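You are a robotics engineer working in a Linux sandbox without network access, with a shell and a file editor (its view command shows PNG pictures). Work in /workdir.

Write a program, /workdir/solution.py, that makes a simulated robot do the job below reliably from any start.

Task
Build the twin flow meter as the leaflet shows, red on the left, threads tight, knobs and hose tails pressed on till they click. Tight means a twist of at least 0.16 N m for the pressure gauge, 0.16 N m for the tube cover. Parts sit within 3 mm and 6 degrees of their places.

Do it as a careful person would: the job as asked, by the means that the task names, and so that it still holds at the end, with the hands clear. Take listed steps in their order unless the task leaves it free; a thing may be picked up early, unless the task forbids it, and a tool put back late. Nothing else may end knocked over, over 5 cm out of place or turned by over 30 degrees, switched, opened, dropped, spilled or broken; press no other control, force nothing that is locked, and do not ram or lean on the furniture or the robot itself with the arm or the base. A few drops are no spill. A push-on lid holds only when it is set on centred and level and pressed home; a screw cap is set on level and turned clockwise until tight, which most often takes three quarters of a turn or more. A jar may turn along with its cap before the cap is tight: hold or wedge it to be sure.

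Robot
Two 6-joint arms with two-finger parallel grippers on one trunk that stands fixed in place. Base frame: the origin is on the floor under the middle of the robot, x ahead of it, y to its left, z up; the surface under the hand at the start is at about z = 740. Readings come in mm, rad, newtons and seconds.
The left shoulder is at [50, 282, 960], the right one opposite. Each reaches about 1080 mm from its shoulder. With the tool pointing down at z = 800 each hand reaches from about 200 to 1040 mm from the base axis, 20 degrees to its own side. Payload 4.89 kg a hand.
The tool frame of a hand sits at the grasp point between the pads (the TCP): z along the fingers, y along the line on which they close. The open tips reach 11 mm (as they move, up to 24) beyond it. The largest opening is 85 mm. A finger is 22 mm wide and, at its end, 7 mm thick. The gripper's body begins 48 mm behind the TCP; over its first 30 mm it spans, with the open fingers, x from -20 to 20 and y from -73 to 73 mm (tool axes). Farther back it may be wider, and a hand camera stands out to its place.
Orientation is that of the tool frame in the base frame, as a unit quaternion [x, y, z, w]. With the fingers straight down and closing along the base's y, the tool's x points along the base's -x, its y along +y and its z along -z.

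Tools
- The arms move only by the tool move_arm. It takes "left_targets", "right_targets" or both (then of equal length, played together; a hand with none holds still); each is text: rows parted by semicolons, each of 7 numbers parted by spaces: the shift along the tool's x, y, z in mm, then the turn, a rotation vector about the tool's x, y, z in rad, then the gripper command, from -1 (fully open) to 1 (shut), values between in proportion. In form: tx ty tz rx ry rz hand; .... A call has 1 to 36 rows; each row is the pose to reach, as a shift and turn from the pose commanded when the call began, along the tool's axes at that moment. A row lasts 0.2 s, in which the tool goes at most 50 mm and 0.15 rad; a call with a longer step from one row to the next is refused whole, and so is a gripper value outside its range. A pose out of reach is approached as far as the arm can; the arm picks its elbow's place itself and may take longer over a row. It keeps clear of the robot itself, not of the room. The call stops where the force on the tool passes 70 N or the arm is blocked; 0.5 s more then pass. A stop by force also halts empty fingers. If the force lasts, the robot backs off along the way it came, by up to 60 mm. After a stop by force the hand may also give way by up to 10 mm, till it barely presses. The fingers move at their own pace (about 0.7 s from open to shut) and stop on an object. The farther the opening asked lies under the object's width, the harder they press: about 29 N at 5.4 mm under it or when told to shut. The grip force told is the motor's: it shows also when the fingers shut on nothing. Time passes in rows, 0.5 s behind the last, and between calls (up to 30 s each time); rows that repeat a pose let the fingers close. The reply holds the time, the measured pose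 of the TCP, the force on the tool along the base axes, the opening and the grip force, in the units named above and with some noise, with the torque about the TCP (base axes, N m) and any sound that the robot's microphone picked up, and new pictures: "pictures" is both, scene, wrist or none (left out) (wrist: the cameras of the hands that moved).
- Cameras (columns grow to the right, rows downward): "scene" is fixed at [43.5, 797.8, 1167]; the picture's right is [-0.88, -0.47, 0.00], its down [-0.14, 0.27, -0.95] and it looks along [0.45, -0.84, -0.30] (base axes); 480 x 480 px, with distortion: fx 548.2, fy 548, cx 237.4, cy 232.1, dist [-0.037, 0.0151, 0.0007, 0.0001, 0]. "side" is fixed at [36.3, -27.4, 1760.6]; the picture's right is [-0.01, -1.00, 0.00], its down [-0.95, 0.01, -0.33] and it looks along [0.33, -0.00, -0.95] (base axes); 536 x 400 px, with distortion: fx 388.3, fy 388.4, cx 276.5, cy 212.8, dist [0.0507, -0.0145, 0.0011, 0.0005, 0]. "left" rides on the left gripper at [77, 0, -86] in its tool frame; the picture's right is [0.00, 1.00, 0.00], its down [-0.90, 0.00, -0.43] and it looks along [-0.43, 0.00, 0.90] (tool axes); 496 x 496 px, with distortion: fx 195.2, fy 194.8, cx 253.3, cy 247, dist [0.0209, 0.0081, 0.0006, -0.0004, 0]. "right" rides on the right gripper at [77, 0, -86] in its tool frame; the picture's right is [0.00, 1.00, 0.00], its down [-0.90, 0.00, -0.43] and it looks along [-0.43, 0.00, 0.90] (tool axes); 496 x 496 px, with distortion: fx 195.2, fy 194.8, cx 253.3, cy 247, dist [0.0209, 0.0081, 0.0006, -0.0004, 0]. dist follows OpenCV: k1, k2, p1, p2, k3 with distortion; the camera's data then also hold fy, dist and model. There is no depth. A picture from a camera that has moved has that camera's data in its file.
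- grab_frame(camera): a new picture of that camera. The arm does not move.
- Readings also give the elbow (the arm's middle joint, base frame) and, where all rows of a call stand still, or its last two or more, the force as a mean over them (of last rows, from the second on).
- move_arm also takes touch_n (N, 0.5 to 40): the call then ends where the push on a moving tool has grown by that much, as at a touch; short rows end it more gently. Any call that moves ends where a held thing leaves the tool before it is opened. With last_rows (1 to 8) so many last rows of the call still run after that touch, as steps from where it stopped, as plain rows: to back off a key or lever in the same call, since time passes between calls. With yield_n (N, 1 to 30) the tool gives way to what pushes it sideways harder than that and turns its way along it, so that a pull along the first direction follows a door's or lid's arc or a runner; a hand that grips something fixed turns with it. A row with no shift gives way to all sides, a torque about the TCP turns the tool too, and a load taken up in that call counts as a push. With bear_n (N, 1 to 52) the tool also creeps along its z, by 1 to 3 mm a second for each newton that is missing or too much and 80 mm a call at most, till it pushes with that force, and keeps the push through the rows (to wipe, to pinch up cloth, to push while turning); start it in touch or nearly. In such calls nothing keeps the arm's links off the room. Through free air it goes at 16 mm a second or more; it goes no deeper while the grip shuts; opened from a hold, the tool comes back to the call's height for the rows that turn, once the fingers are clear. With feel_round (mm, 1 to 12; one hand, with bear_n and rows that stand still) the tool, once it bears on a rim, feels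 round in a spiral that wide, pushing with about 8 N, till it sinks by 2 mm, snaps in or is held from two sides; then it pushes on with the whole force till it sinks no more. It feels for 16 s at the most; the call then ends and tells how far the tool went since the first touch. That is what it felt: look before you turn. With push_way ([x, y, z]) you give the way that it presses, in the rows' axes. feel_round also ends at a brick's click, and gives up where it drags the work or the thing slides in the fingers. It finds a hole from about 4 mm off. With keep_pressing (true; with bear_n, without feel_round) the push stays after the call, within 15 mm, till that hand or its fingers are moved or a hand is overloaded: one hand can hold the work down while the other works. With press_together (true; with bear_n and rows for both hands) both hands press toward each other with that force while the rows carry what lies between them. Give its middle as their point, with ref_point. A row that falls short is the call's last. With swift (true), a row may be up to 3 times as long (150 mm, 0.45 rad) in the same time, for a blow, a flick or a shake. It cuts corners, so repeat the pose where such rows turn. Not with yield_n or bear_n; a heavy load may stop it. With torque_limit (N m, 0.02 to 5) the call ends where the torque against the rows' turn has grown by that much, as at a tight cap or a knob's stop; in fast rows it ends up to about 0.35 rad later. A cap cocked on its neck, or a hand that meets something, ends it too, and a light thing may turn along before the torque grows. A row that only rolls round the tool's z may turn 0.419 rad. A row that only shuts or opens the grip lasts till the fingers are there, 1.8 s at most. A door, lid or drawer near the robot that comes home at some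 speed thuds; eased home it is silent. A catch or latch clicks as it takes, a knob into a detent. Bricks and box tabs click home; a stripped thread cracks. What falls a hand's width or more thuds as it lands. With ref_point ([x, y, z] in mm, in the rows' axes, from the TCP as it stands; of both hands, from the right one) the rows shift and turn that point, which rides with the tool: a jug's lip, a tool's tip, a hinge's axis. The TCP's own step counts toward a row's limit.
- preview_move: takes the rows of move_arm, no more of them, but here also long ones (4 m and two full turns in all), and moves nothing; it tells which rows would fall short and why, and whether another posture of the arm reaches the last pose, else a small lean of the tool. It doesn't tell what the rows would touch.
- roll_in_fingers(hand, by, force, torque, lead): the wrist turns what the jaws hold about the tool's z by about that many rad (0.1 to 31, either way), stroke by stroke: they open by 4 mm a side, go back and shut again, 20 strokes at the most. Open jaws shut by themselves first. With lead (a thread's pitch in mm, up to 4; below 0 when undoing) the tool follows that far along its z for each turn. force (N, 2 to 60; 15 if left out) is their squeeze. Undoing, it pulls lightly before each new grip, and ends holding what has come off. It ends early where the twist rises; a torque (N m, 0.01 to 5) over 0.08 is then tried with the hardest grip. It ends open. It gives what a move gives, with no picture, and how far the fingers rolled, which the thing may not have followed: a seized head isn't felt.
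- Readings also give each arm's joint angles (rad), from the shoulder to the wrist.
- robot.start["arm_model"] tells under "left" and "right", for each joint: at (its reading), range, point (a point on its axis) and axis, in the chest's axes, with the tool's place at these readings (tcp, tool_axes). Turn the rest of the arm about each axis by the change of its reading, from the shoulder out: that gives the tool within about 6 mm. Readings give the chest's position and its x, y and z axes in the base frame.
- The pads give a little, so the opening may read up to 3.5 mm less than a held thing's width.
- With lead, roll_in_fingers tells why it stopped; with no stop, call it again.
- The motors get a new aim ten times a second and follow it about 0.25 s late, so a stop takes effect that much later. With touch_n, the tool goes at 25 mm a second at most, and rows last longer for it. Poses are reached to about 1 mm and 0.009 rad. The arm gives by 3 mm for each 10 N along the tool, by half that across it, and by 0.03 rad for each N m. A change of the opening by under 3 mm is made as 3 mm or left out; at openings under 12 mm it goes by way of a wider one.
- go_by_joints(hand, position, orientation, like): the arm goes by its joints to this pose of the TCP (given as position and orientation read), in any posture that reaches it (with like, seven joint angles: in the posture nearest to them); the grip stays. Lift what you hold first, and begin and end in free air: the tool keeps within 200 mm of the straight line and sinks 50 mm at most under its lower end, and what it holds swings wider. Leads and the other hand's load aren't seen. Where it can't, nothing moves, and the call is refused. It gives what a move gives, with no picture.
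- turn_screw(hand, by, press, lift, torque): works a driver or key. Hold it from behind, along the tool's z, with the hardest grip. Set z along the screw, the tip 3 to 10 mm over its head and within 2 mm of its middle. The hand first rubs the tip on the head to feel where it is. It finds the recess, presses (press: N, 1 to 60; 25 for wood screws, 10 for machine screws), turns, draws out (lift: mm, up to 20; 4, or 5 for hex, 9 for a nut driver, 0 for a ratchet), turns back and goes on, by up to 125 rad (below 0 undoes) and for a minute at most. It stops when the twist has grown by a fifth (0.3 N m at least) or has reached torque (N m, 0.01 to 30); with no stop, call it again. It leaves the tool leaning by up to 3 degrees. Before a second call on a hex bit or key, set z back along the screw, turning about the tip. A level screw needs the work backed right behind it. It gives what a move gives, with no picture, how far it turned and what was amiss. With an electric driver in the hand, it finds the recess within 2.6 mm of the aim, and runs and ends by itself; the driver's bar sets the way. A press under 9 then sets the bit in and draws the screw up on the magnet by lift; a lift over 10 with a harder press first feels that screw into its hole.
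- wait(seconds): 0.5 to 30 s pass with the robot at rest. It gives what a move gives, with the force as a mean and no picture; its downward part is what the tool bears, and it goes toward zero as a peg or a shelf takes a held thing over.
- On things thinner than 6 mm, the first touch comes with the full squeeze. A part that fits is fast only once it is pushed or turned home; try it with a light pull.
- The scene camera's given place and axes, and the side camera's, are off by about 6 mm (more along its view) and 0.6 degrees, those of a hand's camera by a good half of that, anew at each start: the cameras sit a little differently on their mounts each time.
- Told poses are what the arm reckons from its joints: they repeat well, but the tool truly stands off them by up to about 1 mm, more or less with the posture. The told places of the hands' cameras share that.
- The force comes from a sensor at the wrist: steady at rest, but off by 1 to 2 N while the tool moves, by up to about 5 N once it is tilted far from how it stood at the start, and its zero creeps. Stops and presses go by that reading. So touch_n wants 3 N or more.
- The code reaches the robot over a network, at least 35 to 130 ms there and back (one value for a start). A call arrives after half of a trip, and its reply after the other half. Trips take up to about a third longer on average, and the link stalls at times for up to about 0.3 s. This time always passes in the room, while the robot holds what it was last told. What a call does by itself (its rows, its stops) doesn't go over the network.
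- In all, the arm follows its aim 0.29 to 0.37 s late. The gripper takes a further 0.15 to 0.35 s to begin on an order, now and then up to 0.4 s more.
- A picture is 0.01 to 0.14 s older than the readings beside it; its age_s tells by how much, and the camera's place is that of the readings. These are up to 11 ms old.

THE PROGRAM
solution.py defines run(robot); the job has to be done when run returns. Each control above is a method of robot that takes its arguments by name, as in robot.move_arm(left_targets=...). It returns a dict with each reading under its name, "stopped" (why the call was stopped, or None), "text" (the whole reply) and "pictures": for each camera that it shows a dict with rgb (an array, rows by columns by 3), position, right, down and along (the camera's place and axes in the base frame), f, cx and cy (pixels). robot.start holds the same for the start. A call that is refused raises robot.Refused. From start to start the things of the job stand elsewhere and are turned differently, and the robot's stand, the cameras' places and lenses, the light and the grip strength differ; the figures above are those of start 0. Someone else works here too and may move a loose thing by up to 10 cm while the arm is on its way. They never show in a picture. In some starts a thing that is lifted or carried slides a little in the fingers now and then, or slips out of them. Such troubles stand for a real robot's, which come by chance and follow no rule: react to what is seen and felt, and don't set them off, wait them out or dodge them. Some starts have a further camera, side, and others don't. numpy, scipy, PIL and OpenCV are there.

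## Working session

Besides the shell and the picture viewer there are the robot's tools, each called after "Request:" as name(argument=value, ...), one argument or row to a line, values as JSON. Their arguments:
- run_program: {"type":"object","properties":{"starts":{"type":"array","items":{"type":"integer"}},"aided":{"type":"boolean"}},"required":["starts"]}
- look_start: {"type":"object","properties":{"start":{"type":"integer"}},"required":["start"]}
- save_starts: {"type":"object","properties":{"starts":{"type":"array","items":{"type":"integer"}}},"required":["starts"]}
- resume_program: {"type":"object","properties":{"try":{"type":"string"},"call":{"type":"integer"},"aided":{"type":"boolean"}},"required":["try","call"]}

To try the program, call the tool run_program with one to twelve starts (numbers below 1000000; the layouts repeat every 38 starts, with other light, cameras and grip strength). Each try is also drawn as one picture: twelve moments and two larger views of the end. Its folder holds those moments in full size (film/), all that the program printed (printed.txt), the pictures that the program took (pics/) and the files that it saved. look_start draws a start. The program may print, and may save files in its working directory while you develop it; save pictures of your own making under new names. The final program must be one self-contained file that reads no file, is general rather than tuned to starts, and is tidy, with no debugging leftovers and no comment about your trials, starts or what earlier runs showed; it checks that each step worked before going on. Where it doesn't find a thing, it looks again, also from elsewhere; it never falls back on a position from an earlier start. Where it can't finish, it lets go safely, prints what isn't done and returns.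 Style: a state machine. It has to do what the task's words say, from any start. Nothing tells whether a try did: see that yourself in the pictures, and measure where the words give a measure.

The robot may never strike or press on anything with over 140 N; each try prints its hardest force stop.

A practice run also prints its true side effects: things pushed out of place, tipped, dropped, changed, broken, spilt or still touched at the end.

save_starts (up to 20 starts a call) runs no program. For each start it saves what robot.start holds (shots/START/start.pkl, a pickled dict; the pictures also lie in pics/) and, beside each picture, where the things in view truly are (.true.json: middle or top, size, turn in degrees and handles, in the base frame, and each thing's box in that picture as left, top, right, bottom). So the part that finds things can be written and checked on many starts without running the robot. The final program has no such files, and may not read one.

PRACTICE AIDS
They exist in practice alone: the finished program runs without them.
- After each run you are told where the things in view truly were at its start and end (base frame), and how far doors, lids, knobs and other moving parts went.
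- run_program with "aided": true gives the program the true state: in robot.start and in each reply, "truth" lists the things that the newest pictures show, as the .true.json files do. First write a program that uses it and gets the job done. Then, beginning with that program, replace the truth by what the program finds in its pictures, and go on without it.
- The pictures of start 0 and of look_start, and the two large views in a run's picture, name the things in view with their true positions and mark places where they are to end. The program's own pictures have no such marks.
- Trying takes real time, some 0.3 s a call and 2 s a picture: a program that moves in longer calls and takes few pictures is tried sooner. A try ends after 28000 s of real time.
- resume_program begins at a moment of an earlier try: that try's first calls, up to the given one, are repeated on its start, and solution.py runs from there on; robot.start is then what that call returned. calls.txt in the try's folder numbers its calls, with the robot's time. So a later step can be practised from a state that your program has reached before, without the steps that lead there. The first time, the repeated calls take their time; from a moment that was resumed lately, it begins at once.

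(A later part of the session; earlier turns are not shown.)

```bash
cd /workdir; cat > /tmp/m.py <<'E'
import cv2,glob,os,json,numpy as np
ims=[]
for s in range(20):
    p=f'shots/{s}/pics/000_side.png'
    if os.path.exists(p):
        im=cv2.imread(p); print(s,im.shape)
        c=im[150:310,150:410]
        c=cv2.resize(c,None,fx=2,fy=2,interpolation=cv2.INTER_CUBIC)
        cv2.putText(c,str(s),(5,20),0,0.7,(0,0,255),2)
        ims.append(c)
while len(ims)%3: ims.append(ims[0]*0)
cv2.imwrite('/tmp/a.png',np.vstack([np.hstack(ims[i:i+3]) for i in range(0,min(12,len(ims)),3)]))
for s in range(20):
    T={}
    for f in glob.glob(f'shots/{s}/pics/*.true.json'):
        for t in json.load(open(f))['things']:
            T[(t['name'],tuple(t['centre']))]=t
    print('---',s)
    for k in sorted(T):
        t=T[k]
        if 'size' in t and 'torch' not in t['name']: print('  ',t['name'],t['centre'],t['size'],t['yaw'],t['tilt'],t['foot_top_z'])
E
python3 /tmp/m.py
```

```text
0 (400, 536, 3)
1 (400, 536, 3)
2 (400, 536, 3)
3 (400, 536, 3)
4 (400, 536, 3)
5 (400, 536, 3)
6 (400, 536, 3)
7 (400, 536, 3)
8 (400, 536, 3)
9 (400, 536, 3)
10 (400, 536, 3)
11 (400, 536, 3)
12 (400, 536, 3)
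13 (400, 536, 3)
14 (400, 536, 3)
15 (400, 536, 3)
16 (400, 536, 3)
17 (400, 536, 3)
18 (400, 536, 3)
19 (400, 536, 3)
--- 0
   flow meter leaflet [592.0, -50.0, 873.0] [420.0, 193.0, 265.0] -90.0 0 [740.0, 1005.0]
   flow tube [448.0, -160.0, 792.0] [18.0, 18.0, 85.0] -90.0 0 [750.0, 835.0]
   flow tube [448.0, 60.0, 792.0] [18.0, 18.0, 85.0] -90.0 0 [750.0, 835.0]
   green float [262.0, 120.0, 759.0] [10.0, 10.0, 18.0] -111.0 0 [750.0, 768.0]
   green valve knob [238.0, 8.0, 759.0] [27.0, 27.0, 18.0] 107.0 0 [750.0, 768.0]
   hose tail [354.0, 96.0, 758.0] [16.0, 19.0, 46.0] 136.0 90 [750.0, 766.0]
   hose tail [437.0, -96.0, 758.0] [16.0, 19.0, 46.0] -70.0 90 [750.0, 766.0]
   pressure gauge [451.0, 4.0, 771.0] [50.0, 50.0, 42.0] -7.0 0 [750.0, 792.0]
   red valve knob [317.0, -209.0, 759.0] [27.0, 27.0, 18.0] -118.0 0 [750.0, 768.0]
   sintered filter [298.0, 166.0, 749.0] [11.0, 11.0, 18.0] -59.0 0 [740.0, 758.0]
   tube cover [235.0, -68.0, 768.0] [39.0, 39.0, 103.0] 26.0 90 [749.0, 788.0]
   tube cover [440.0, 125.0, 801.0] [39.0, 39.0, 103.0] -90.0 0 [750.0, 853.0]
   wire liner [440.0, 280.0, 794.0] [8.0, 8.0, 89.0] -90.0 0 [750.0, 839.0]
--- 1
   flow tube [498.0, -10.0, 792.0] [18.0, 18.0, 85.0] -90.0 0 [750.0, 835.0]
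   flow tube [498.0, 210.0, 792.0] [18.0, 18.0, 85.0] -90.0 0 [750.0, 835.0]
   green float [457.0, 405.0, 759.0] [10.0, 10.0, 18.0] -134.0 0 [750.0, 768.0]
   green valve knob [273.0, 208.0, 754.0] [27.0, 27.0, 18.0] -138.0 27 [737.0, 771.0]
   heavy contact tip [415.0, 410.0, 769.0] [10.0, 10.0, 30.0] -90.0 0 [754.0, 784.0]
   hose tail [376.0, 256.0, 758.0] [16.0, 19.0, 46.0] 51.0 90 [750.0, 766.0]
   hose tail [398.0, -48.0, 758.0] [16.0, 19.0, 46.0] 112.0 90 [750.0, 766.0]
   pressure gauge [498.0, 47.0, 771.0] [50.0, 50.0, 42.0] -42.0 0 [750.0, 792.0]
   push-on nozzle [480.0, 360.0, 780.0] [26.0, 26.0, 60.0] -90.0 0 [750.0, 810.0]
   red float [295.0, 55.0, 759.0] [10.0, 10.0, 18.0] -91.0 0 [750.0, 768.0]
   red valve knob [276.0, 18.0, 755.0] [27.0, 27.0, 18.0] 178.0 34 [740.0, 770.0]
   sintered filter [279.0, 148.0, 749.0] [11.0, 11.0, 18.0] -150.0 0 [740.0, 758.0]
   tube cover [490.0, -75.0, 801.0] [39.0, 39.0, 103.0] -90.0 0 [750.0, 853.0]
   tube cover [490.0, 275.0, 801.0] [39.0, 39.0, 103.0] -90.0 0 [750.0, 853.0]
   wire liner [490.0, 430.0, 794.0] [8.0, 8.0, 89.0] -90.0 0 [750.0, 839.0]
--- 2
   flow meter leaflet [592.0, 50.0, 873.0] [420.0, 193.0, 265.0] -90.0 0 [740.0, 1005.0]
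   flow tube [448.0, -60.0, 792.0] [18.0, 18.0, 85.0] -90.0 0 [750.0, 835.0]
   flow tube [448.0, 160.0, 792.0] [18.0, 18.0, 85.0] -90.0 0 [750.0, 835.0]
   green float [232.0, 266.0, 749.0] [10.0, 10.0, 18.0] 44.0 0 [740.0, 758.0]
   green valve knob [311.0, 187.0, 759.0] [27.0, 27.0, 18.0] -105.0 0 [750.0, 768.0]
   hose tail [358.0, -110.0, 758.0] [16.0, 19.0, 46.0] -23.0 90 [750.0, 766.0]
   hose tail [378.0, 268.0, 754.0] [16.0, 19.0, 46.0] 151.0 92 [743.0, 766.0]
   pressure gauge [437.0, 16.0, 771.0] [50.0, 50.0, 42.0] 7.0 0 [750.0, 792.0]
   red float [224.0, -63.0, 749.0] [10.0, 10.0, 18.0] -78.0 0 [740.0, 758.0]
   red valve knob [296.0, -116.0, 759.0] [27.0, 27.0, 18.0] 118.0 0 [750.0, 768.0]
   sintered filter [373.0, 221.0, 759.0] [11.0, 11.0, 18.0] 66.0 0 [750.0, 768.0]
   tube cover [440.0, -125.0, 801.0] [39.0, 39.0, 103.0] -90.0 0 [750.0, 853.0]
   tube cover [440.0, 225.0, 801.0] [39.0, 39.0, 103.0] -90.0 0 [750.0, 853.0]
   wire liner [440.0, 380.0, 794.0] [8.0, 8.0, 89.0] -90.0 0 [750.0, 839.0]
--- 3
   flow tube [498.0, -110.0, 792.0] [18.0, 18.0, 85.0] -90.0 0 [750.0, 835.0]
   flow tube [498.0, 110.0, 792.0] [18.0, 18.0, 85.0] -90.0 0 [750.0, 835.0]
   green float [361.0, 224.0, 749.0] [10.0, 10.0, 18.0] 102.0 0 [740.0, 758.0]
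   green valve knob [302.0, 162.0, 759.0] [27.0, 27.0, 18.0] 179.0 0 [750.0, 768.0]
   hose tail [391.0, -135.0, 758.0] [16.0, 19.0, 46.0] 169.0 90 [750.0, 766.0]
   hose tail [519.0, 181.0, 758.0] [16.0, 19.0, 46.0] 87.0 90 [750.0, 766.0]
   pressure gauge [495.0, -50.0, 771.0] [50.0, 50.0, 42.0] 137.0 0 [750.0, 792.0]
   red float [287.0, -188.0, 759.0] [10.0, 10.0, 18.0] -169.0 0 [750.0, 768.0]
   red valve knob [352.0, -187.0, 759.0] [27.0, 27.0, 18.0] -133.0 0 [750.0, 768.0]
   sintered filter [357.0, 161.0, 759.0] [11.0, 11.0, 18.0] 100.0 0 [750.0, 768.0]
   tube cover [433.0, 189.0, 768.0] [39.0, 39.0, 103.0] 134.0 90 [746.0, 790.0]
   tube cover [447.0, -174.0, 769.0] [39.0, 39.0, 103.0] -125.0 91 [749.0, 789.0]
   wire liner [490.0, 330.0, 794.0] [8.0, 8.0, 89.0] -90.0 0 [750.0, 839.0]
--- 4
   flow tube [498.0, -110.0, 792.0] [18.0, 18.0, 85.0] -90.0 0 [750.0, 835.0]
   flow tube [498.0, 110.0, 792.0] [18.0, 18.0, 85.0] -90.0 0 [750.0, 835.0]
   green float [452.0, 214.0, 749.0] [10.0, 10.0, 18.0] 132.0 0 [740.0, 758.0]
   green valve knob [275.0, 72.0, 754.0] [27.0, 27.0, 18.0] -74.0 32 [738.0, 771.0]
   hose tail [399.0, -159.0, 758.0] [16.0, 19.0, 46.0] 62.0 90 [750.0, 766.0]
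   hose tail [452.0, 163.0, 758.0] [16.0, 19.0, 46.0] 109.0 90 [750.0, 766.0]
   pressure gauge [492.0, -24.0, 771.0] [50.0, 50.0, 42.0] 163.0 0 [750.0, 792.0]
   red float [345.0, -133.0, 759.0] [10.0, 10.0, 18.0] 160.0 0 [750.0, 768.0]
   red valve knob [271.0, -196.0, 749.0] [27.0, 27.0, 18.0] -173.0 0 [740.0, 758.0]
   sintered filter [359.0, 172.0, 759.0] [11.0, 11.0, 18.0] -92.0 0 [750.0, 768.0]
   tube cover [306.0, 193.0, 768.0] [39.0, 39.0, 103.0] -104.0 90 [744.0, 792.0]
   tube cover [490.0, -175.0, 801.0] [39.0, 39.0, 103.0] -90.0 0 [750.0, 853.0]
   wire liner [490.0, 330.0, 794.0] [8.0, 8.0, 89.0] -90.0 0 [750.0, 839.0]
--- 5
   flow tube [498.0, -110.0, 792.0] [18.0, 18.0, 85.0] -90.0 0 [750.0, 835.0]
   flow tube [498.0, 110.0, 792.0] [18.0, 18.0, 85.0] -90.0 0 [750.0, 835.0]
   green float [297.0, 142.0, 759.0] [10.0, 10.0, 18.0] 89.0 0 [750.0, 768.0]
   green valve knob [330.0, 254.0, 759.0] [27.0, 27.0, 18.0] 151.0 0 [750.0, 768.0]
   hose tail [407.0, -152.0, 758.0] [16.0, 19.0, 46.0] -52.0 90 [750.0, 766.0]
   hose tail [435.0, 225.0, 757.0] [16.0, 19.0, 46.0] -90.0 100 [745.0, 770.0]
   pressure gauge [483.0, -29.0, 771.0] [50.0, 50.0, 42.0] -24.0 0 [750.0, 792.0]
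   red float [273.0, -218.0, 749.0] [10.0, 10.0, 18.0] 38.0 0 [740.0, 758.0]
   red valve knob [262.0, -124.0, 753.0] [27.0, 27.0, 18.0] -88.0 90 [735.0, 772.0]
   sintered filter [460.0, 169.0, 759.0] [11.0, 11.0, 18.0] 69.0 0 [750.0, 768.0]
   tube cover [366.0, 147.0, 769.0] [39.0, 39.0, 103.0] 161.0 91 [749.0, 789.0]
   tube cover [490.0, -175.0, 801.0] [39.0, 39.0, 103.0] -90.0 0 [750.0, 853.0]
   wire liner [490.0, 330.0, 794.0] [8.0, 8.0, 89.0] -90.0 0 [750.0, 839.0]
--- 6
   flow meter leaflet [592.0, -100.0, 873.0] [420.0, 193.0, 265.0] -90.0 0 [740.0, 1005.0]
   flow tube [448.0, -210.0, 792.0] [18.0, 18.0, 85.0] -90.0 0 [750.0, 835.0]
   flow tube [448.0, 10.0, 792.0] [18.0, 18.0, 85.0] -90.0 0 [750.0, 835.0]
   green float [332.0, 118.0, 749.0] [10.0, 10.0, 18.0] -157.0 0 [740.0, 758.0]
   green valve knob [314.0, 49.0, 759.0] [27.0, 27.0, 18.0] 134.0 0 [750.0, 768.0]
   hose tail [402.0, 63.0, 758.0] [16.0, 19.0, 46.0] 100.0 90 [750.0, 766.0]
   hose tail [434.0, -319.0, 754.0] [16.0, 19.0, 46.0] -16.0 92 [743.0, 766.0]
   pressure gauge [427.0, -84.0, 768.0] [50.0, 50.0, 42.0] 15.0 44 [732.0, 803.0]
   red float [221.0, -76.0, 749.0] [10.0, 10.0, 18.0] -135.0 0 [740.0, 758.0]
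   red valve knob [224.0, -189.0, 754.0] [27.0, 27.0, 18.0] 82.0 35 [737.0, 772.0]
   sintered filter [388.0, -262.0, 759.0] [11.0, 11.0, 18.0] -164.0 0 [750.0, 768.0]
   tube cover [268.0, 164.0, 769.0] [39.0, 39.0, 103.0] 44.0 91 [749.0, 789.0]
   tube cover [304.0, -275.0, 769.0] [39.0, 39.0, 103.0] -43.0 91 [749.0, 789.0]
   wire drive leaflet [592.0, -535.0, 873.0] [420.0, 193.0, 265.0] -90.0 0 [740.0, 1005.0]
--- 7
   flow meter leaflet [592.0, 0.0, 873.0] [420.0, 193.0, 265.0] -90.0 0 [740.0, 1005.0]
   flow tube [448.0, -110.0, 792.0] [18.0, 18.0, 85.0] -90.0 0 [750.0, 835.0]
   flow tube [448.0, 110.0, 792.0] [18.0, 18.0, 85.0] -90.0 0 [750.0, 835.0]
   green float [468.0, -47.0, 759.0] [10.0, 10.0, 18.0] -94.0 0 [750.0, 768.0]
   green valve knob [253.0, 235.0, 759.0] [27.0, 27.0, 18.0] -98.0 0 [750.0, 768.0]
   hose tail [353.0, -153.0, 758.0] [16.0, 19.0, 46.0] 159.0 90 [750.0, 766.0]
   hose tail [380.0, 143.0, 775.0] [16.0, 19.0, 46.0] -90.0 0 [752.0, 798.0]
   pressure gauge [445.0, 0.0, 775.0] [50.0, 50.0, 42.0] -90.0 0 [754.0, 796.0]
   push-on nozzle [430.0, 260.0, 780.0] [26.0, 26.0, 60.0] -90.0 0 [750.0, 810.0]
   red float [247.0, 11.0, 759.0] [10.0, 10.0, 18.0] -143.0 0 [750.0, 768.0]
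   red valve knob [219.0, -139.0, 749.0] [27.0, 27.0, 18.0] 23.0 0 [740.0, 758.0]
   sintered filter [344.0, 146.0, 759.0] [11.0, 11.0, 18.0] 41.0 0 [750.0, 768.0]
   tube cover [440.0, -175.0, 801.0] [39.0, 39.0, 103.0] -90.0 0 [750.0, 853.0]
   tube cover [440.0, 175.0, 801.0] [39.0, 39.0, 103.0] -90.0 0 [750.0, 853.0]
--- 8
   flow tube [548.0, -110.0, 792.0] [18.0, 18.0, 85.0] -90.0 0 [750.0, 835.0]
   flow tube [548.0, 110.0, 792.0] [18.0, 18.0, 85.0] -90.0 0 [750.0, 835.0]
   green float [505.0, 319.0, 759.0] [10.0, 10.0, 18.0] -52.0 0 [750.0, 768.0]
   green valve knob [312.0, 245.0, 753.0] [27.0, 27.0, 18.0] 71.0 86 [735.0, 771.0]
   heavy contact tip [465.0, 310.0, 769.0] [10.0, 10.0, 30.0] -90.0 0 [754.0, 784.0]
   hose tail [465.0, 126.0, 758.0] [16.0, 19.0, 46.0] 7.0 90 [750.0, 766.0]
   hose tail [469.0, -171.0, 758.0] [16.0, 19.0, 46.0] 8.0 90 [750.0, 766.0]
   pressure gauge [540.0, -36.0, 771.0] [50.0, 50.0, 42.0] -145.0 0 [750.0, 792.0]
   push-on nozzle [530.0, 260.0, 780.0] [26.0, 26.0, 60.0] -90.0 0 [750.0, 810.0]
   red float [517.0, 51.0, 759.0] [10.0, 10.0, 18.0] -169.0 0 [750.0, 768.0]
   red valve knob [339.0, -118.0, 759.0] [27.0, 27.0, 18.0] -90.0 0 [750.0, 768.0]
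   retaining knob [423.0, -373.0, 836.0] [30.0, 30.0, 28.0] -90.0 0 [822.0, 850.0]
   sintered filter [336.0, -216.0, 745.0] [11.0, 11.0, 18.0] -2.0 90 [739.0, 752.0]
   tube cover [488.0, 198.0, 769.0] [39.0, 39.0, 103.0] -66.0 91 [749.0, 789.0]
   tube cover [558.0, -203.0, 769.0] [39.0, 39.0, 103.0] 47.0 91 [749.0, 789.0]
   wire liner [540.0, 330.0, 794.0] [8.0, 8.0, 89.0] -90.0 0 [750.0, 839.0]
--- 9
   burnt drive roll [473.0, -407.0, 815.0] [39.0, 40.0, 14.0] -90.0 0 [808.0, 822.0]
   flow tube [598.0, -60.0, 792.0] [18.0, 18.0, 85.0] -90.0 0 [750.0, 835.0]
   flow tube [598.0, 160.0, 792.0] [18.0, 18.0, 85.0] -90.0 0 [750.0, 835.0]
   green float [371.0, 52.0, 749.0] [10.0, 10.0, 18.0] 9.0 0 [740.0, 758.0]
   green valve knob [476.0, 193.0, 759.0] [27.0, 27.0, 18.0] 177.0 0 [750.0, 768.0]
   hose tail [526.0, 251.0, 758.0] [16.0, 19.0, 46.0] 53.0 90 [750.0, 766.0]
   hose tail [530.0, -93.0, 775.0] [16.0, 19.0, 46.0] -90.0 0 [752.0, 798.0]
   pressure gauge [594.0, 13.0, 771.0] [50.0, 50.0, 42.0] 115.0 0 [750.0, 792.0]
   red float [433.0, -107.0, 759.0] [10.0, 10.0, 18.0] 34.0 0 [750.0, 768.0]
   red valve knob [490.0, -90.0, 759.0] [27.0, 27.0, 18.0] 0.0 0 [750.0, 768.0]
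   retaining knob [473.0, -407.0, 836.0] [30.0, 30.0, 28.0] -90.0 0 [822.0, 850.0]
   retaining knob [473.0, -323.0, 836.0] [30.0, 30.0, 28.0] -90.0 0 [822.0, 850.0]
   rusty drive roll [473.0, -323.0, 815.0] [39.0, 40.0, 14.0] -90.0 0 [808.0, 822.0]
   sintered filter [440.0, -166.0, 745.0] [11.0, 11.0, 18.0] 3.0 90 [739.0, 752.0]
   tube cover [412.0, 232.0, 768.0] [39.0, 39.0, 103.0] -111.0 90 [744.0, 792.0]
   tube cover [590.0, -125.0, 801.0] [39.0, 39.0, 103.0] -90.0 0 [750.0, 853.0]
--- 10
   flow tube [498.0, -60.0, 792.0] [18.0, 18.0, 85.0] -90.0 0 [750.0, 835.0]
   flow tube [498.0, 160.0, 792.0] [18.0, 18.0, 85.0] -90.0 0 [750.0, 835.0]
   green float [265.0, 45.0, 745.0] [10.0, 10.0, 18.0] 92.0 90 [739.0, 751.0]
   green valve knob [287.0, 287.0, 759.0] [27.0, 27.0, 18.0] -123.0 0 [750.0, 768.0]
   hose tail [422.0, 267.0, 754.0] [16.0, 19.0, 46.0] -170.0 92 [743.0, 766.0]
   hose tail [430.0, -93.0, 775.0] [16.0, 19.0, 46.0] -90.0 0 [752.0, 798.0]
   pressure gauge [495.0, 50.0, 775.0] [50.0, 50.0, 42.0] -90.0 0 [754.0, 796.0]
   red float [510.0, -167.0, 745.0] [10.0, 10.0, 18.0] -2.0 90 [738.0, 752.0]
   red valve knob [323.0, -92.0, 759.0] [27.0, 27.0, 18.0] -179.0 0 [750.0, 768.0]
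   sintered filter [278.0, 6.0, 749.0] [11.0, 11.0, 18.0] -28.0 0 [740.0, 758.0]
   tube cover [349.0, 204.0, 769.0] [39.0, 39.0, 103.0] -38.0 91 [749.0, 789.0]
   tube cover [385.0, -142.0, 769.0] [39.0, 39.0, 103.0] 0.0 91 [749.0, 789.0]
   wire drive leaflet [642.0, -385.0, 873.0] [420.0, 193.0, 265.0] -90.0 0 [740.0, 1005.0]
--- 11
   flow tube [448.0, -160.0, 792.0] [18.0, 18.0, 85.0] -90.0 0 [750.0, 835.0]
   flow tube [448.0, 60.0, 792.0] [18.0, 18.0, 85.0] -90.0 0 [750.0, 835.0]
   green float [412.0, 13.0, 759.0] [10.0, 10.0, 18.0] -167.0 0 [750.0, 768.0]
   green valve knob [221.0, 147.0, 749.0] [27.0, 27.0, 18.0] -30.0 0 [740.0, 758.0]
   hose tail [330.0, 115.0, 758.0] [16.0, 19.0, 46.0] -40.0 90 [750.0, 766.0]
   hose tail [352.0, -210.0, 758.0] [16.0, 19.0, 46.0] -81.0 90 [750.0, 766.0]
   pressure gauge [427.0, -72.0, 768.0] [50.0, 50.0, 42.0] -61.0 45 [729.0, 807.0]
   red float [251.0, -62.0, 759.0] [10.0, 10.0, 18.0] 128.0 0 [750.0, 768.0]
   red valve knob [291.0, -204.0, 759.0] [27.0, 27.0, 18.0] -74.0 0 [750.0, 768.0]
   retaining knob [323.0, -423.0, 836.0] [30.0, 30.0, 28.0] -90.0 0 [822.0, 850.0]
   sintered filter [274.0, 90.0, 759.0] [11.0, 11.0, 18.0] -22.0 0 [750.0, 768.0]
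   tube cover [440.0, -225.0, 801.0] [39.0, 39.0, 103.0] -90.0 0 [750.0, 853.0]
   tube cover [440.0, 125.0, 801.0] [39.0, 39.0, 103.0] -90.0 0 [750.0, 853.0]
--- 12
   flow tube [548.0, -10.0, 792.0] [18.0, 18.0, 85.0] -90.0 0 [750.0, 835.0]
   flow tube [548.0, 210.0, 792.0] [18.0, 18.0, 85.0] -90.0 0 [750.0, 835.0]
   green float [345.0, 173.0, 759.0] [10.0, 10.0, 18.0] -10.0 0 [750.0, 768.0]
   green valve knob [335.0, 319.0, 754.0] [27.0, 27.0, 18.0] -116.0 29 [737.0, 770.0]
   heavy contact tip [465.0, 410.0, 769.0] [10.0, 10.0, 30.0] -90.0 0 [754.0, 784.0]
   hose tail [460.0, -96.0, 758.0] [16.0, 19.0, 46.0] -35.0 90 [750.0, 766.0]
   hose tail [511.0, 258.0, 758.0] [16.0, 19.0, 46.0] -13.0 90 [750.0, 766.0]
   pressure gauge [553.0, 43.0, 771.0] [50.0, 50.0, 42.0] 180.0 0 [750.0, 792.0]
   push-on nozzle [530.0, 360.0, 780.0] [26.0, 26.0, 60.0] -90.0 0 [750.0, 810.0]
   red float [312.0, -115.0, 749.0] [10.0, 10.0, 18.0] -115.0 0 [740.0, 758.0]
   red valve knob [394.0, -82.0, 759.0] [27.0, 27.0, 18.0] -132.0 0 [750.0, 768.0]
   sintered filter [345.0, 130.0, 759.0] [11.0, 11.0, 18.0] 85.0 0 [750.0, 768.0]
   tube cover [372.0, 252.0, 769.0] [39.0, 39.0, 103.0] -20.0 91 [749.0, 789.0]
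   tube cover [540.0, -75.0, 801.0] [39.0, 39.0, 103.0] -90.0 0 [750.0, 853.0]
   wire drive leaflet [692.0, -335.0, 873.0] [420.0, 193.0, 265.0] -90.0 0 [740.0, 1005.0]
   wire liner [540.0, 430.0, 794.0] [8.0, 8.0, 89.0] -90.0 0 [750.0, 839.0]
--- 13
   burnt drive roll [423.0, -457.0, 815.0] [39.0, 40.0, 14.0] -90.0 0 [808.0, 822.0]
   flow tube [548.0, -110.0, 792.0] [18.0, 18.0, 85.0] -90.0 0 [750.0, 835.0]
   flow tube [548.0, 110.0, 792.0] [18.0, 18.0, 85.0] -90.0 0 [750.0, 835.0]
   green float [477.0, 275.0, 759.0] [10.0, 10.0, 18.0] -169.0 0 [750.0, 768.0]
   green valve knob [371.0, 185.0, 759.0] [27.0, 27.0, 18.0] 75.0 0 [750.0, 768.0]
   hose tail [447.0, 193.0, 758.0] [16.0, 19.0, 46.0] -69.0 90 [750.0, 766.0]
   hose tail [532.0, -52.0, 758.0] [16.0, 19.0, 46.0] -72.0 90 [750.0, 766.0]
   pressure gauge [545.0, 0.0, 775.0] [50.0, 50.0, 42.0] -90.0 0 [754.0, 796.0]
   red float [429.0, -146.0, 759.0] [10.0, 10.0, 18.0] 141.0 0 [750.0, 768.0]
   red valve knob [373.0, -162.0, 759.0] [27.0, 27.0, 18.0] -118.0 0 [750.0, 768.0]
   retaining knob [423.0, -457.0, 836.0] [30.0, 30.0, 28.0] -90.0 0 [822.0, 850.0]
   retaining knob [423.0, -373.0, 836.0] [30.0, 30.0, 28.0] -90.0 0 [822.0, 850.0]
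   rusty drive roll [423.0, -373.0, 815.0] [39.0, 40.0, 14.0] -90.0 0 [808.0, 822.0]
   sintered filter [473.0, -163.0, 759.0] [11.0, 11.0, 18.0] -176.0 0 [750.0, 768.0]
   tube cover [540.0, 175.0, 801.0] [39.0, 39.0, 103.0] -90.0 0 [750.0, 853.0]
   tube cover [564.0, -259.0, 768.0] [39.0, 39.0, 103.0] 6.0 90 [744.0, 792.0]
--- 14
   flow meter leaflet [592.0, 0.0, 873.0] [420.0, 193.0, 265.0] -90.0 0 [740.0, 1005.0]
   flow tube [448.0, -110.0, 792.0] [18.0, 18.0, 85.0] -90.0 0 [750.0, 835.0]
   flow tube [448.0, 110.0, 792.0] [18.0, 18.0, 85.0] -90.0 0 [750.0, 835.0]
   green float [467.0, 215.0, 749.0] [10.0, 10.0, 18.0] 150.0 0 [740.0, 758.0]
   green valve knob [223.0, 144.0, 754.0] [27.0, 27.0, 18.0] 144.0 32 [737.0, 771.0]
   hose tail [380.0, 170.0, 758.0] [16.0, 19.0, 46.0] 28.0 90 [750.0, 766.0]
   hose tail [413.0, -97.0, 758.0] [16.0, 19.0, 46.0] -63.0 90 [750.0, 766.0]
   pressure gauge [445.0, 0.0, 775.0] [50.0, 50.0, 42.0] -90.0 0 [754.0, 796.0]
   red float [392.0, -155.0, 759.0] [10.0, 10.0, 18.0] 58.0 0 [750.0, 768.0]
   red valve knob [224.0, -83.0, 754.0] [27.0, 27.0, 18.0] -146.0 28 [737.0, 771.0]
   sintered filter [409.0, 217.0, 745.0] [11.0, 11.0, 18.0] 174.0 90 [738.0, 753.0]
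   tube cover [264.0, -162.0, 769.0] [39.0, 39.0, 103.0] 163.0 91 [748.0, 789.0]
   tube cover [440.0, 175.0, 801.0] [39.0, 39.0, 103.0] -90.0 0 [750.0, 853.0]
--- 15
   flow tube [548.0, -60.0, 792.0] [18.0, 18.0, 85.0] -90.0 0 [750.0, 835.0]
   flow tube [548.0, 160.0, 792.0] [18.0, 18.0, 85.0] -90.0 0 [750.0, 835.0]
   green float [469.0, 241.0, 759.0] [10.0, 10.0, 18.0] -146.0 0 [750.0, 768.0]
   green valve knob [335.0, 207.0, 759.0] [27.0, 27.0, 18.0] -16.0 0 [750.0, 768.0]
   hose tail [411.0, 190.0, 758.0] [16.0, 19.0, 46.0] 30.0 90 [750.0, 766.0]
   hose tail [461.0, -118.0, 758.0] [16.0, 19.0, 46.0] 1.0 90 [750.0, 766.0]
   new drive roll [490.0, -211.0, 757.0] [39.0, 40.0, 14.0] -56.0 0 [750.0, 764.0]
   pressure gauge [535.0, 99.0, 771.0] [50.0, 50.0, 42.0] -62.0 0 [750.0, 792.0]
   red float [399.0, -162.0, 749.0] [10.0, 10.0, 18.0] -91.0 0 [740.0, 758.0]
   red valve knob [328.0, -170.0, 754.0] [27.0, 27.0, 18.0] -105.0 29 [737.0, 770.0]
   retaining knob [423.0, -323.0, 836.0] [30.0, 30.0, 28.0] -90.0 0 [822.0, 850.0]
   rusty drive roll [423.0, -323.0, 815.0] [39.0, 40.0, 14.0] -90.0 0 [808.0, 822.0]
   sintered filter [315.0, 68.0, 749.0] [11.0, 11.0, 18.0] -72.0 0 [740.0, 758.0]
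   tube cover [361.0, 295.0, 768.0] [39.0, 39.0, 103.0] 151.0 92 [743.0, 794.0]
   tube cover [540.0, -125.0, 801.0] [39.0, 39.0, 103.0] -90.0 0 [750.0, 853.0]
--- 16
   flow meter leaflet [592.0, 0.0, 873.0] [420.0, 193.0, 265.0] -90.0 0 [740.0, 1005.0]
   flow tube [448.0, -110.0, 792.0] [18.0, 18.0, 85.0] -90.0 0 [750.0, 835.0]
   flow tube [448.0, 110.0, 792.0] [18.0, 18.0, 85.0] -90.0 0 [750.0, 835.0]
   green float [337.0, 317.0, 759.0] [10.0, 10.0, 18.0] 13.0 0 [750.0, 768.0]
   green valve knob [236.0, 235.0, 759.0] [27.0, 27.0, 18.0] -111.0 0 [750.0, 768.0]
   hose tail [281.0, 158.0, 758.0] [16.0, 19.0, 46.0] -105.0 90 [750.0, 766.0]
   hose tail [425.0, -73.0, 758.0] [16.0, 19.0, 46.0] 127.0 90 [750.0, 766.0]
   new drive roll [390.0, -261.0, 757.0] [39.0, 40.0, 14.0] -56.0 0 [750.0, 764.0]
   pressure gauge [445.0, 0.0, 775.0] [50.0, 50.0, 42.0] -90.0 0 [754.0, 796.0]
   red float [214.0, -142.0, 749.0] [10.0, 10.0, 18.0] -144.0 0 [740.0, 758.0]
   red valve knob [238.0, -80.0, 759.0] [27.0, 27.0, 18.0] 150.0 0 [750.0, 768.0]
   sintered filter [441.0, -144.0, 759.0] [11.0, 11.0, 18.0] 1.0 0 [750.0, 768.0]
   tube cover [313.0, -160.0, 769.0] [39.0, 39.0, 103.0] 34.0 91 [749.0, 789.0]
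   tube cover [440.0, 175.0, 801.0] [39.0, 39.0, 103.0] -90.0 0 [750.0, 853.0]
   wire drive leaflet [592.0, -435.0, 873.0] [420.0, 193.0, 265.0] -90.0 0 [740.0, 1005.0]
--- 17
   flow tube [598.0, -160.0, 792.0] [18.0, 18.0, 85.0] -90.0 0 [750.0, 835.0]
   flow tube [598.0, 60.0, 792.0] [18.0, 18.0, 85.0] -90.0 0 [750.0, 835.0]
   green float [615.0, 181.0, 759.0] [10.0, 10.0, 18.0] -58.0 0 [750.0, 768.0]
   green valve knob [365.0, 57.0, 753.0] [27.0, 27.0, 18.0] 81.0 86 [735.0, 771.0]
   hose tail [530.0, 93.0, 775.0] [16.0, 19.0, 46.0] -90.0 0 [752.0, 798.0]
   hose tail [563.0, -158.0, 758.0] [16.0, 19.0, 46.0] 56.0 90 [750.0, 766.0]
   pressure gauge [588.0, -91.0, 771.0] [50.0, 50.0, 42.0] 96.0 0 [750.0, 792.0]
   red float [511.0, -216.0, 759.0] [10.0, 10.0, 18.0] 12.0 0 [750.0, 768.0]
   red valve knob [391.0, -115.0, 759.0] [27.0, 27.0, 18.0] -154.0 0 [750.0, 768.0]
   retaining knob [473.0, -507.0, 836.0] [30.0, 30.0, 28.0] -90.0 0 [822.0, 850.0]
   retaining knob [473.0, -423.0, 836.0] [30.0, 30.0, 28.0] -90.0 0 [822.0, 850.0]
   rusty drive roll [473.0, -423.0, 815.0] [39.0, 40.0, 14.0] -90.0 0 [808.0, 822.0]
   sintered filter [438.0, -203.0, 759.0] [11.0, 11.0, 18.0] 48.0 0 [750.0, 768.0]
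   tube cover [530.0, 166.0, 769.0] [39.0, 39.0, 103.0] -89.0 91 [749.0, 789.0]
   tube cover [590.0, -225.0, 801.0] [39.0, 39.0, 103.0] -90.0 0 [750.0, 853.0]
   wire drive leaflet [742.0, -485.0, 873.0] [420.0, 193.0, 265.0] -90.0 0 [740.0, 1005.0]
--- 18
   flow tube [498.0, -110.0, 792.0] [18.0, 18.0, 85.0] -90.0 0 [750.0, 835.0]
   flow tube [498.0, 110.0, 792.0] [18.0, 18.0, 85.0] -90.0 0 [750.0, 835.0]
   green float [281.0, 222.0, 749.0] [10.0, 10.0, 18.0] 82.0 0 [740.0, 758.0]
   green valve knob [276.0, 131.0, 755.0] [27.0, 27.0, 18.0] 165.0 33 [738.0, 771.0]
   hose tail [402.0, -160.0, 758.0] [16.0, 19.0, 46.0] -110.0 90 [750.0, 766.0]
   hose tail [455.0, 163.0, 758.0] [16.0, 19.0, 46.0] -85.0 90 [750.0, 766.0]
   pressure gauge [495.0, 0.0, 775.0] [50.0, 50.0, 42.0] -90.0 0 [754.0, 796.0]
   push-on nozzle [480.0, 260.0, 780.0] [26.0, 26.0, 60.0] -90.0 0 [750.0, 810.0]
   red float [349.0, 124.0, 759.0] [10.0, 10.0, 18.0] -170.0 0 [750.0, 768.0]
   red valve knob [315.0, -193.0, 759.0] [27.0, 27.0, 18.0] 120.0 0 [750.0, 768.0]
   sintered filter [448.0, -148.0, 759.0] [11.0, 11.0, 18.0] 116.0 0 [750.0, 768.0]
   tube cover [360.0, 165.0, 769.0] [39.0, 39.0, 103.0] -159.0 91 [749.0, 789.0]
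   tube cover [490.0, -175.0, 801.0] [39.0, 39.0, 103.0] -90.0 0 [750.0, 853.0]
   wire drive leaflet [642.0, -435.0, 873.0] [420.0, 193.0, 265.0] -90.0 0 [740.0, 1005.0]
--- 19
   flow tube [598.0, -160.0, 792.0] [18.0, 18.0, 85.0] -90.0 0 [750.0, 835.0]
   flow tube [598.0, 60.0, 792.0] [18.0, 18.0, 85.0] -90.0 0 [750.0, 835.0]
   green float [370.0, 158.0, 745.0] [10.0, 10.0, 18.0] 83.0 90 [739.0, 751.0]
   green valve knob [372.0, 22.0, 754.0] [27.0, 27.0, 18.0] -58.0 28 [737.0, 770.0]
   hose tail [431.0, 109.0, 758.0] [16.0, 19.0, 46.0] -18.0 90 [750.0, 766.0]
   hose tail [503.0, -197.0, 758.0] [16.0, 19.0, 46.0] -110.0 90 [750.0, 766.0]
   pressure gauge [587.0, 2.0, 771.0] [50.0, 50.0, 42.0] 102.0 0 [750.0, 792.0]
   push-on nozzle [580.0, 210.0, 780.0] [26.0, 26.0, 60.0] -90.0 0 [750.0, 810.0]
   red float [371.0, -42.0, 745.0] [10.0, 10.0, 18.0] 89.0 90 [738.0, 752.0]
   red valve knob [396.0, -233.0, 759.0] [27.0, 27.0, 18.0] 129.0 0 [750.0, 768.0]
   retaining knob [473.0, -507.0, 836.0] [30.0, 30.0, 28.0] -90.0 0 [822.0, 850.0]
   retaining knob [473.0, -423.0, 836.0] [30.0, 30.0, 28.0] -90.0 0 [822.0, 850.0]
   sintered filter [451.0, -180.0, 759.0] [11.0, 11.0, 18.0] 107.0 0 [750.0, 768.0]
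   tube cover [565.0, -253.0, 769.0] [39.0, 39.0, 103.0] -68.0 91 [749.0, 789.0]
   tube cover [590.0, 125.0, 801.0] [39.0, 39.0, 103.0] -90.0 0 [750.0, 853.0]
   wire drive leaflet [742.0, -485.0, 873.0] [420.0, 193.0, 265.0] -90.0 0 [740.0, 1005.0]
```

View /tmp/a.png

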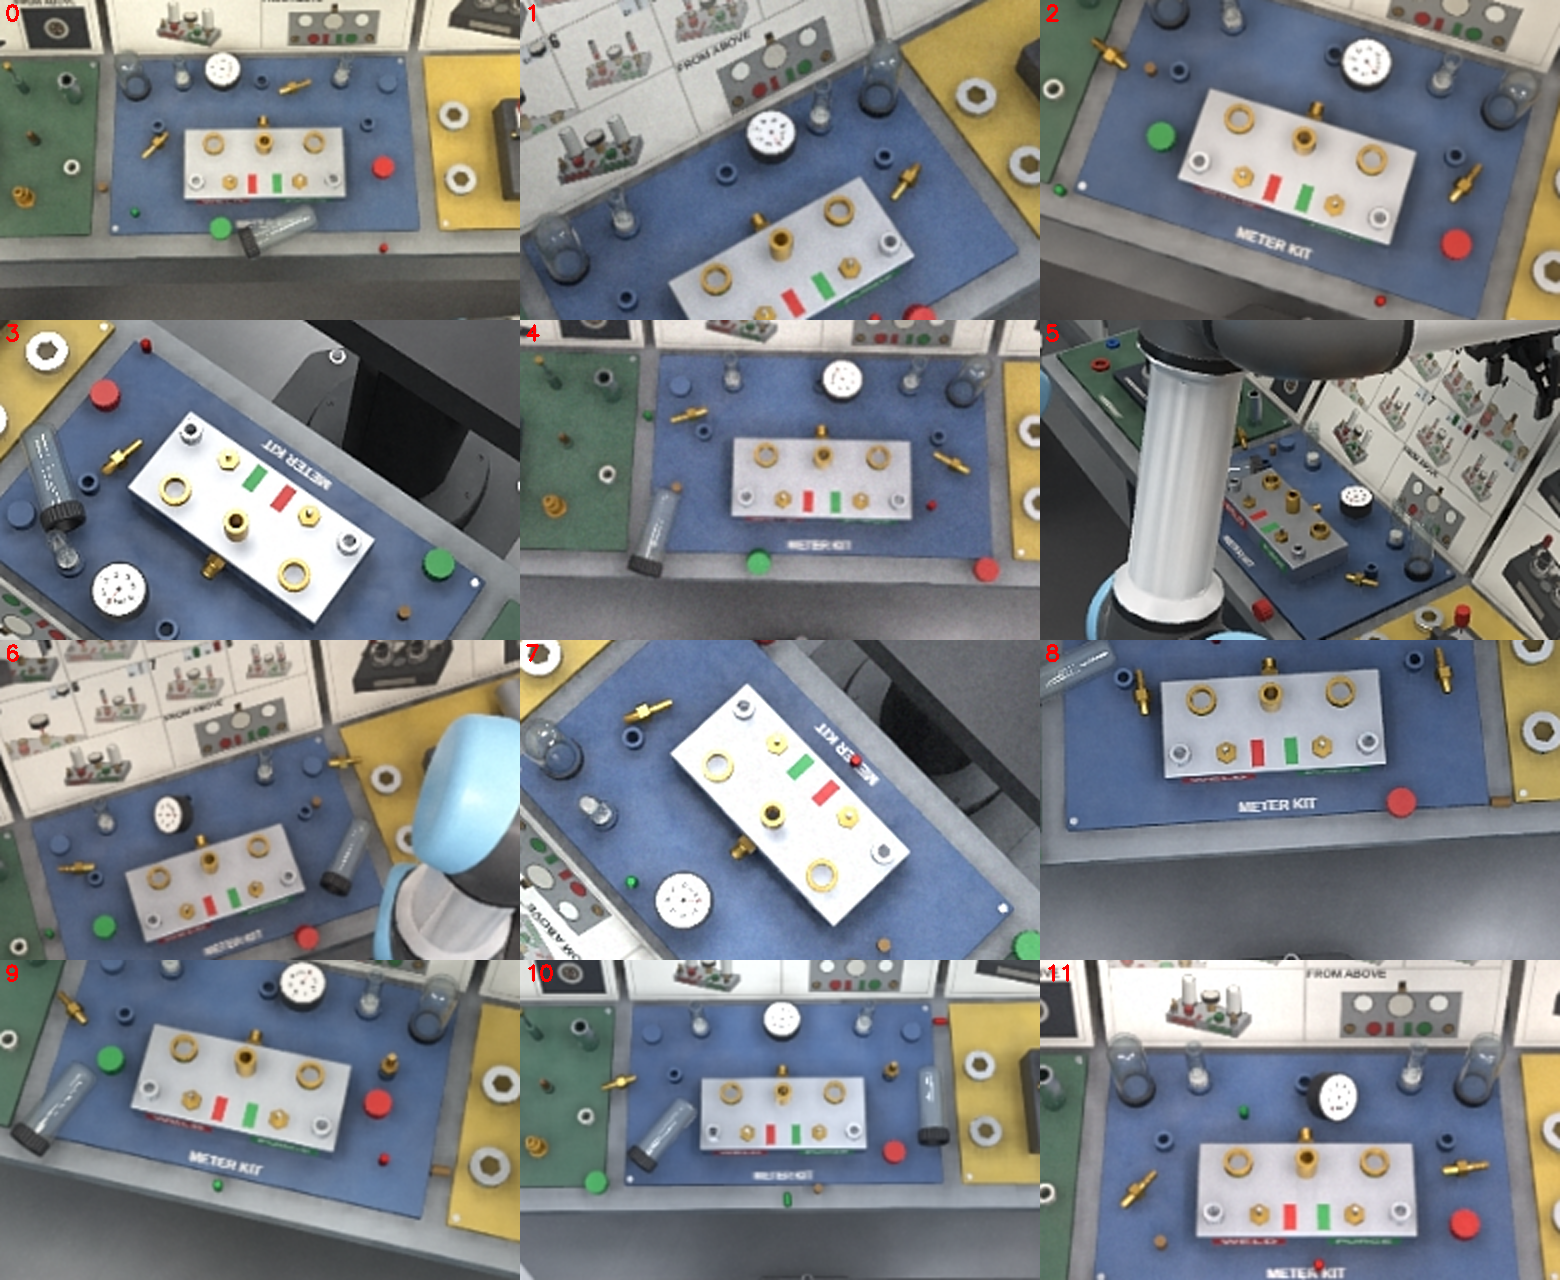

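Request:
save_starts(
  starts=[20,21,22,23,24,25,26,27,28,29,30,31,32,33,34,35,36,37,38,39],
)

```text
shots/20: start.pkl, pics/000_scene.true.json, pics/000_right.true.json, pics/000_left.true.json, pics/000_side.true.json
shots/21: start.pkl, pics/000_scene.true.json, pics/000_right.true.json, pics/000_left.true.json, pics/000_side.true.json
shots/22: start.pkl, pics/000_scene.true.json, pics/000_right.true.json, pics/000_left.true.json, pics/000_side.true.json
shots/23: start.pkl, pics/000_scene.true.json, pics/000_right.true.json, pics/000_left.true.json, pics/000_side.true.json
shots/24: start.pkl, pics/000_scene.true.json, pics/000_right.true.json, pics/000_left.true.json, pics/000_side.true.json
shots/25: start.pkl, pics/000_scene.true.json, pics/000_right.true.json, pics/000_left.true.json, pics/000_side.true.json
shots/26: start.pkl, pics/000_scene.true.json, pics/000_right.true.json, pics/000_left.true.json, pics/000_side.true.json
shots/27: start.pkl, pics/000_scene.true.json, pics/000_right.true.json, pics/000_left.true.json, pics/000_side.true.json
shots/28: start.pkl, pics/000_scene.true.json, pics/000_right.true.json, pics/000_left.true.json, pics/000_side.true.json
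shots/29: start.pkl, pics/000_scene.true.json, pics/000_right.true.json, pics/000_left.true.json, pics/000_side.true.json
shots/30: start.pkl, pics/000_scene.true.json, pics/000_right.true.json, pics/000_left.true.json, pics/000_side.true.json
shots/31: start.pkl, pics/000_scene.true.json, pics/000_right.true.json, pics/000_left.true.json, pics/000_side.true.json
shots/32: start.pkl, pics/000_scene.true.json, pics/000_right.true.json, pics/000_left.true.json, pics/000_side.true.json
shots/33: start.pkl, pics/000_scene.true.json, pics/000_right.true.json, pics/000_left.true.json, pics/000_side.true.json
shots/34: start.pkl, pics/000_scene.true.json, pics/000_right.true.json, pics/000_left.true.json, pics/000_side.true.json
shots/35: start.pkl, pics/000_scene.true.json, pics/000_right.true.json, pics/000_left.true.json, pics/000_side.true.json
shots/36: start.pkl, pics/000_scene.true.json, pics/000_right.true.json, pics/000_left.true.json, pics/000_side.true.json
shots/37: start.pkl, pics/000_scene.true.json, pics/000_right.true.json, pics/000_left.true.json, pics/000_side.true.json
shots/38: start.pkl, pics/000_scene.true.json, pics/000_right.true.json, pics/000_left.true.json, pics/000_side.true.json
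shots/39: start.pkl, pics/000_scene.true.json, pics/000_right.true.json, pics/000_left.true.json, pics/000_side.true.json
```

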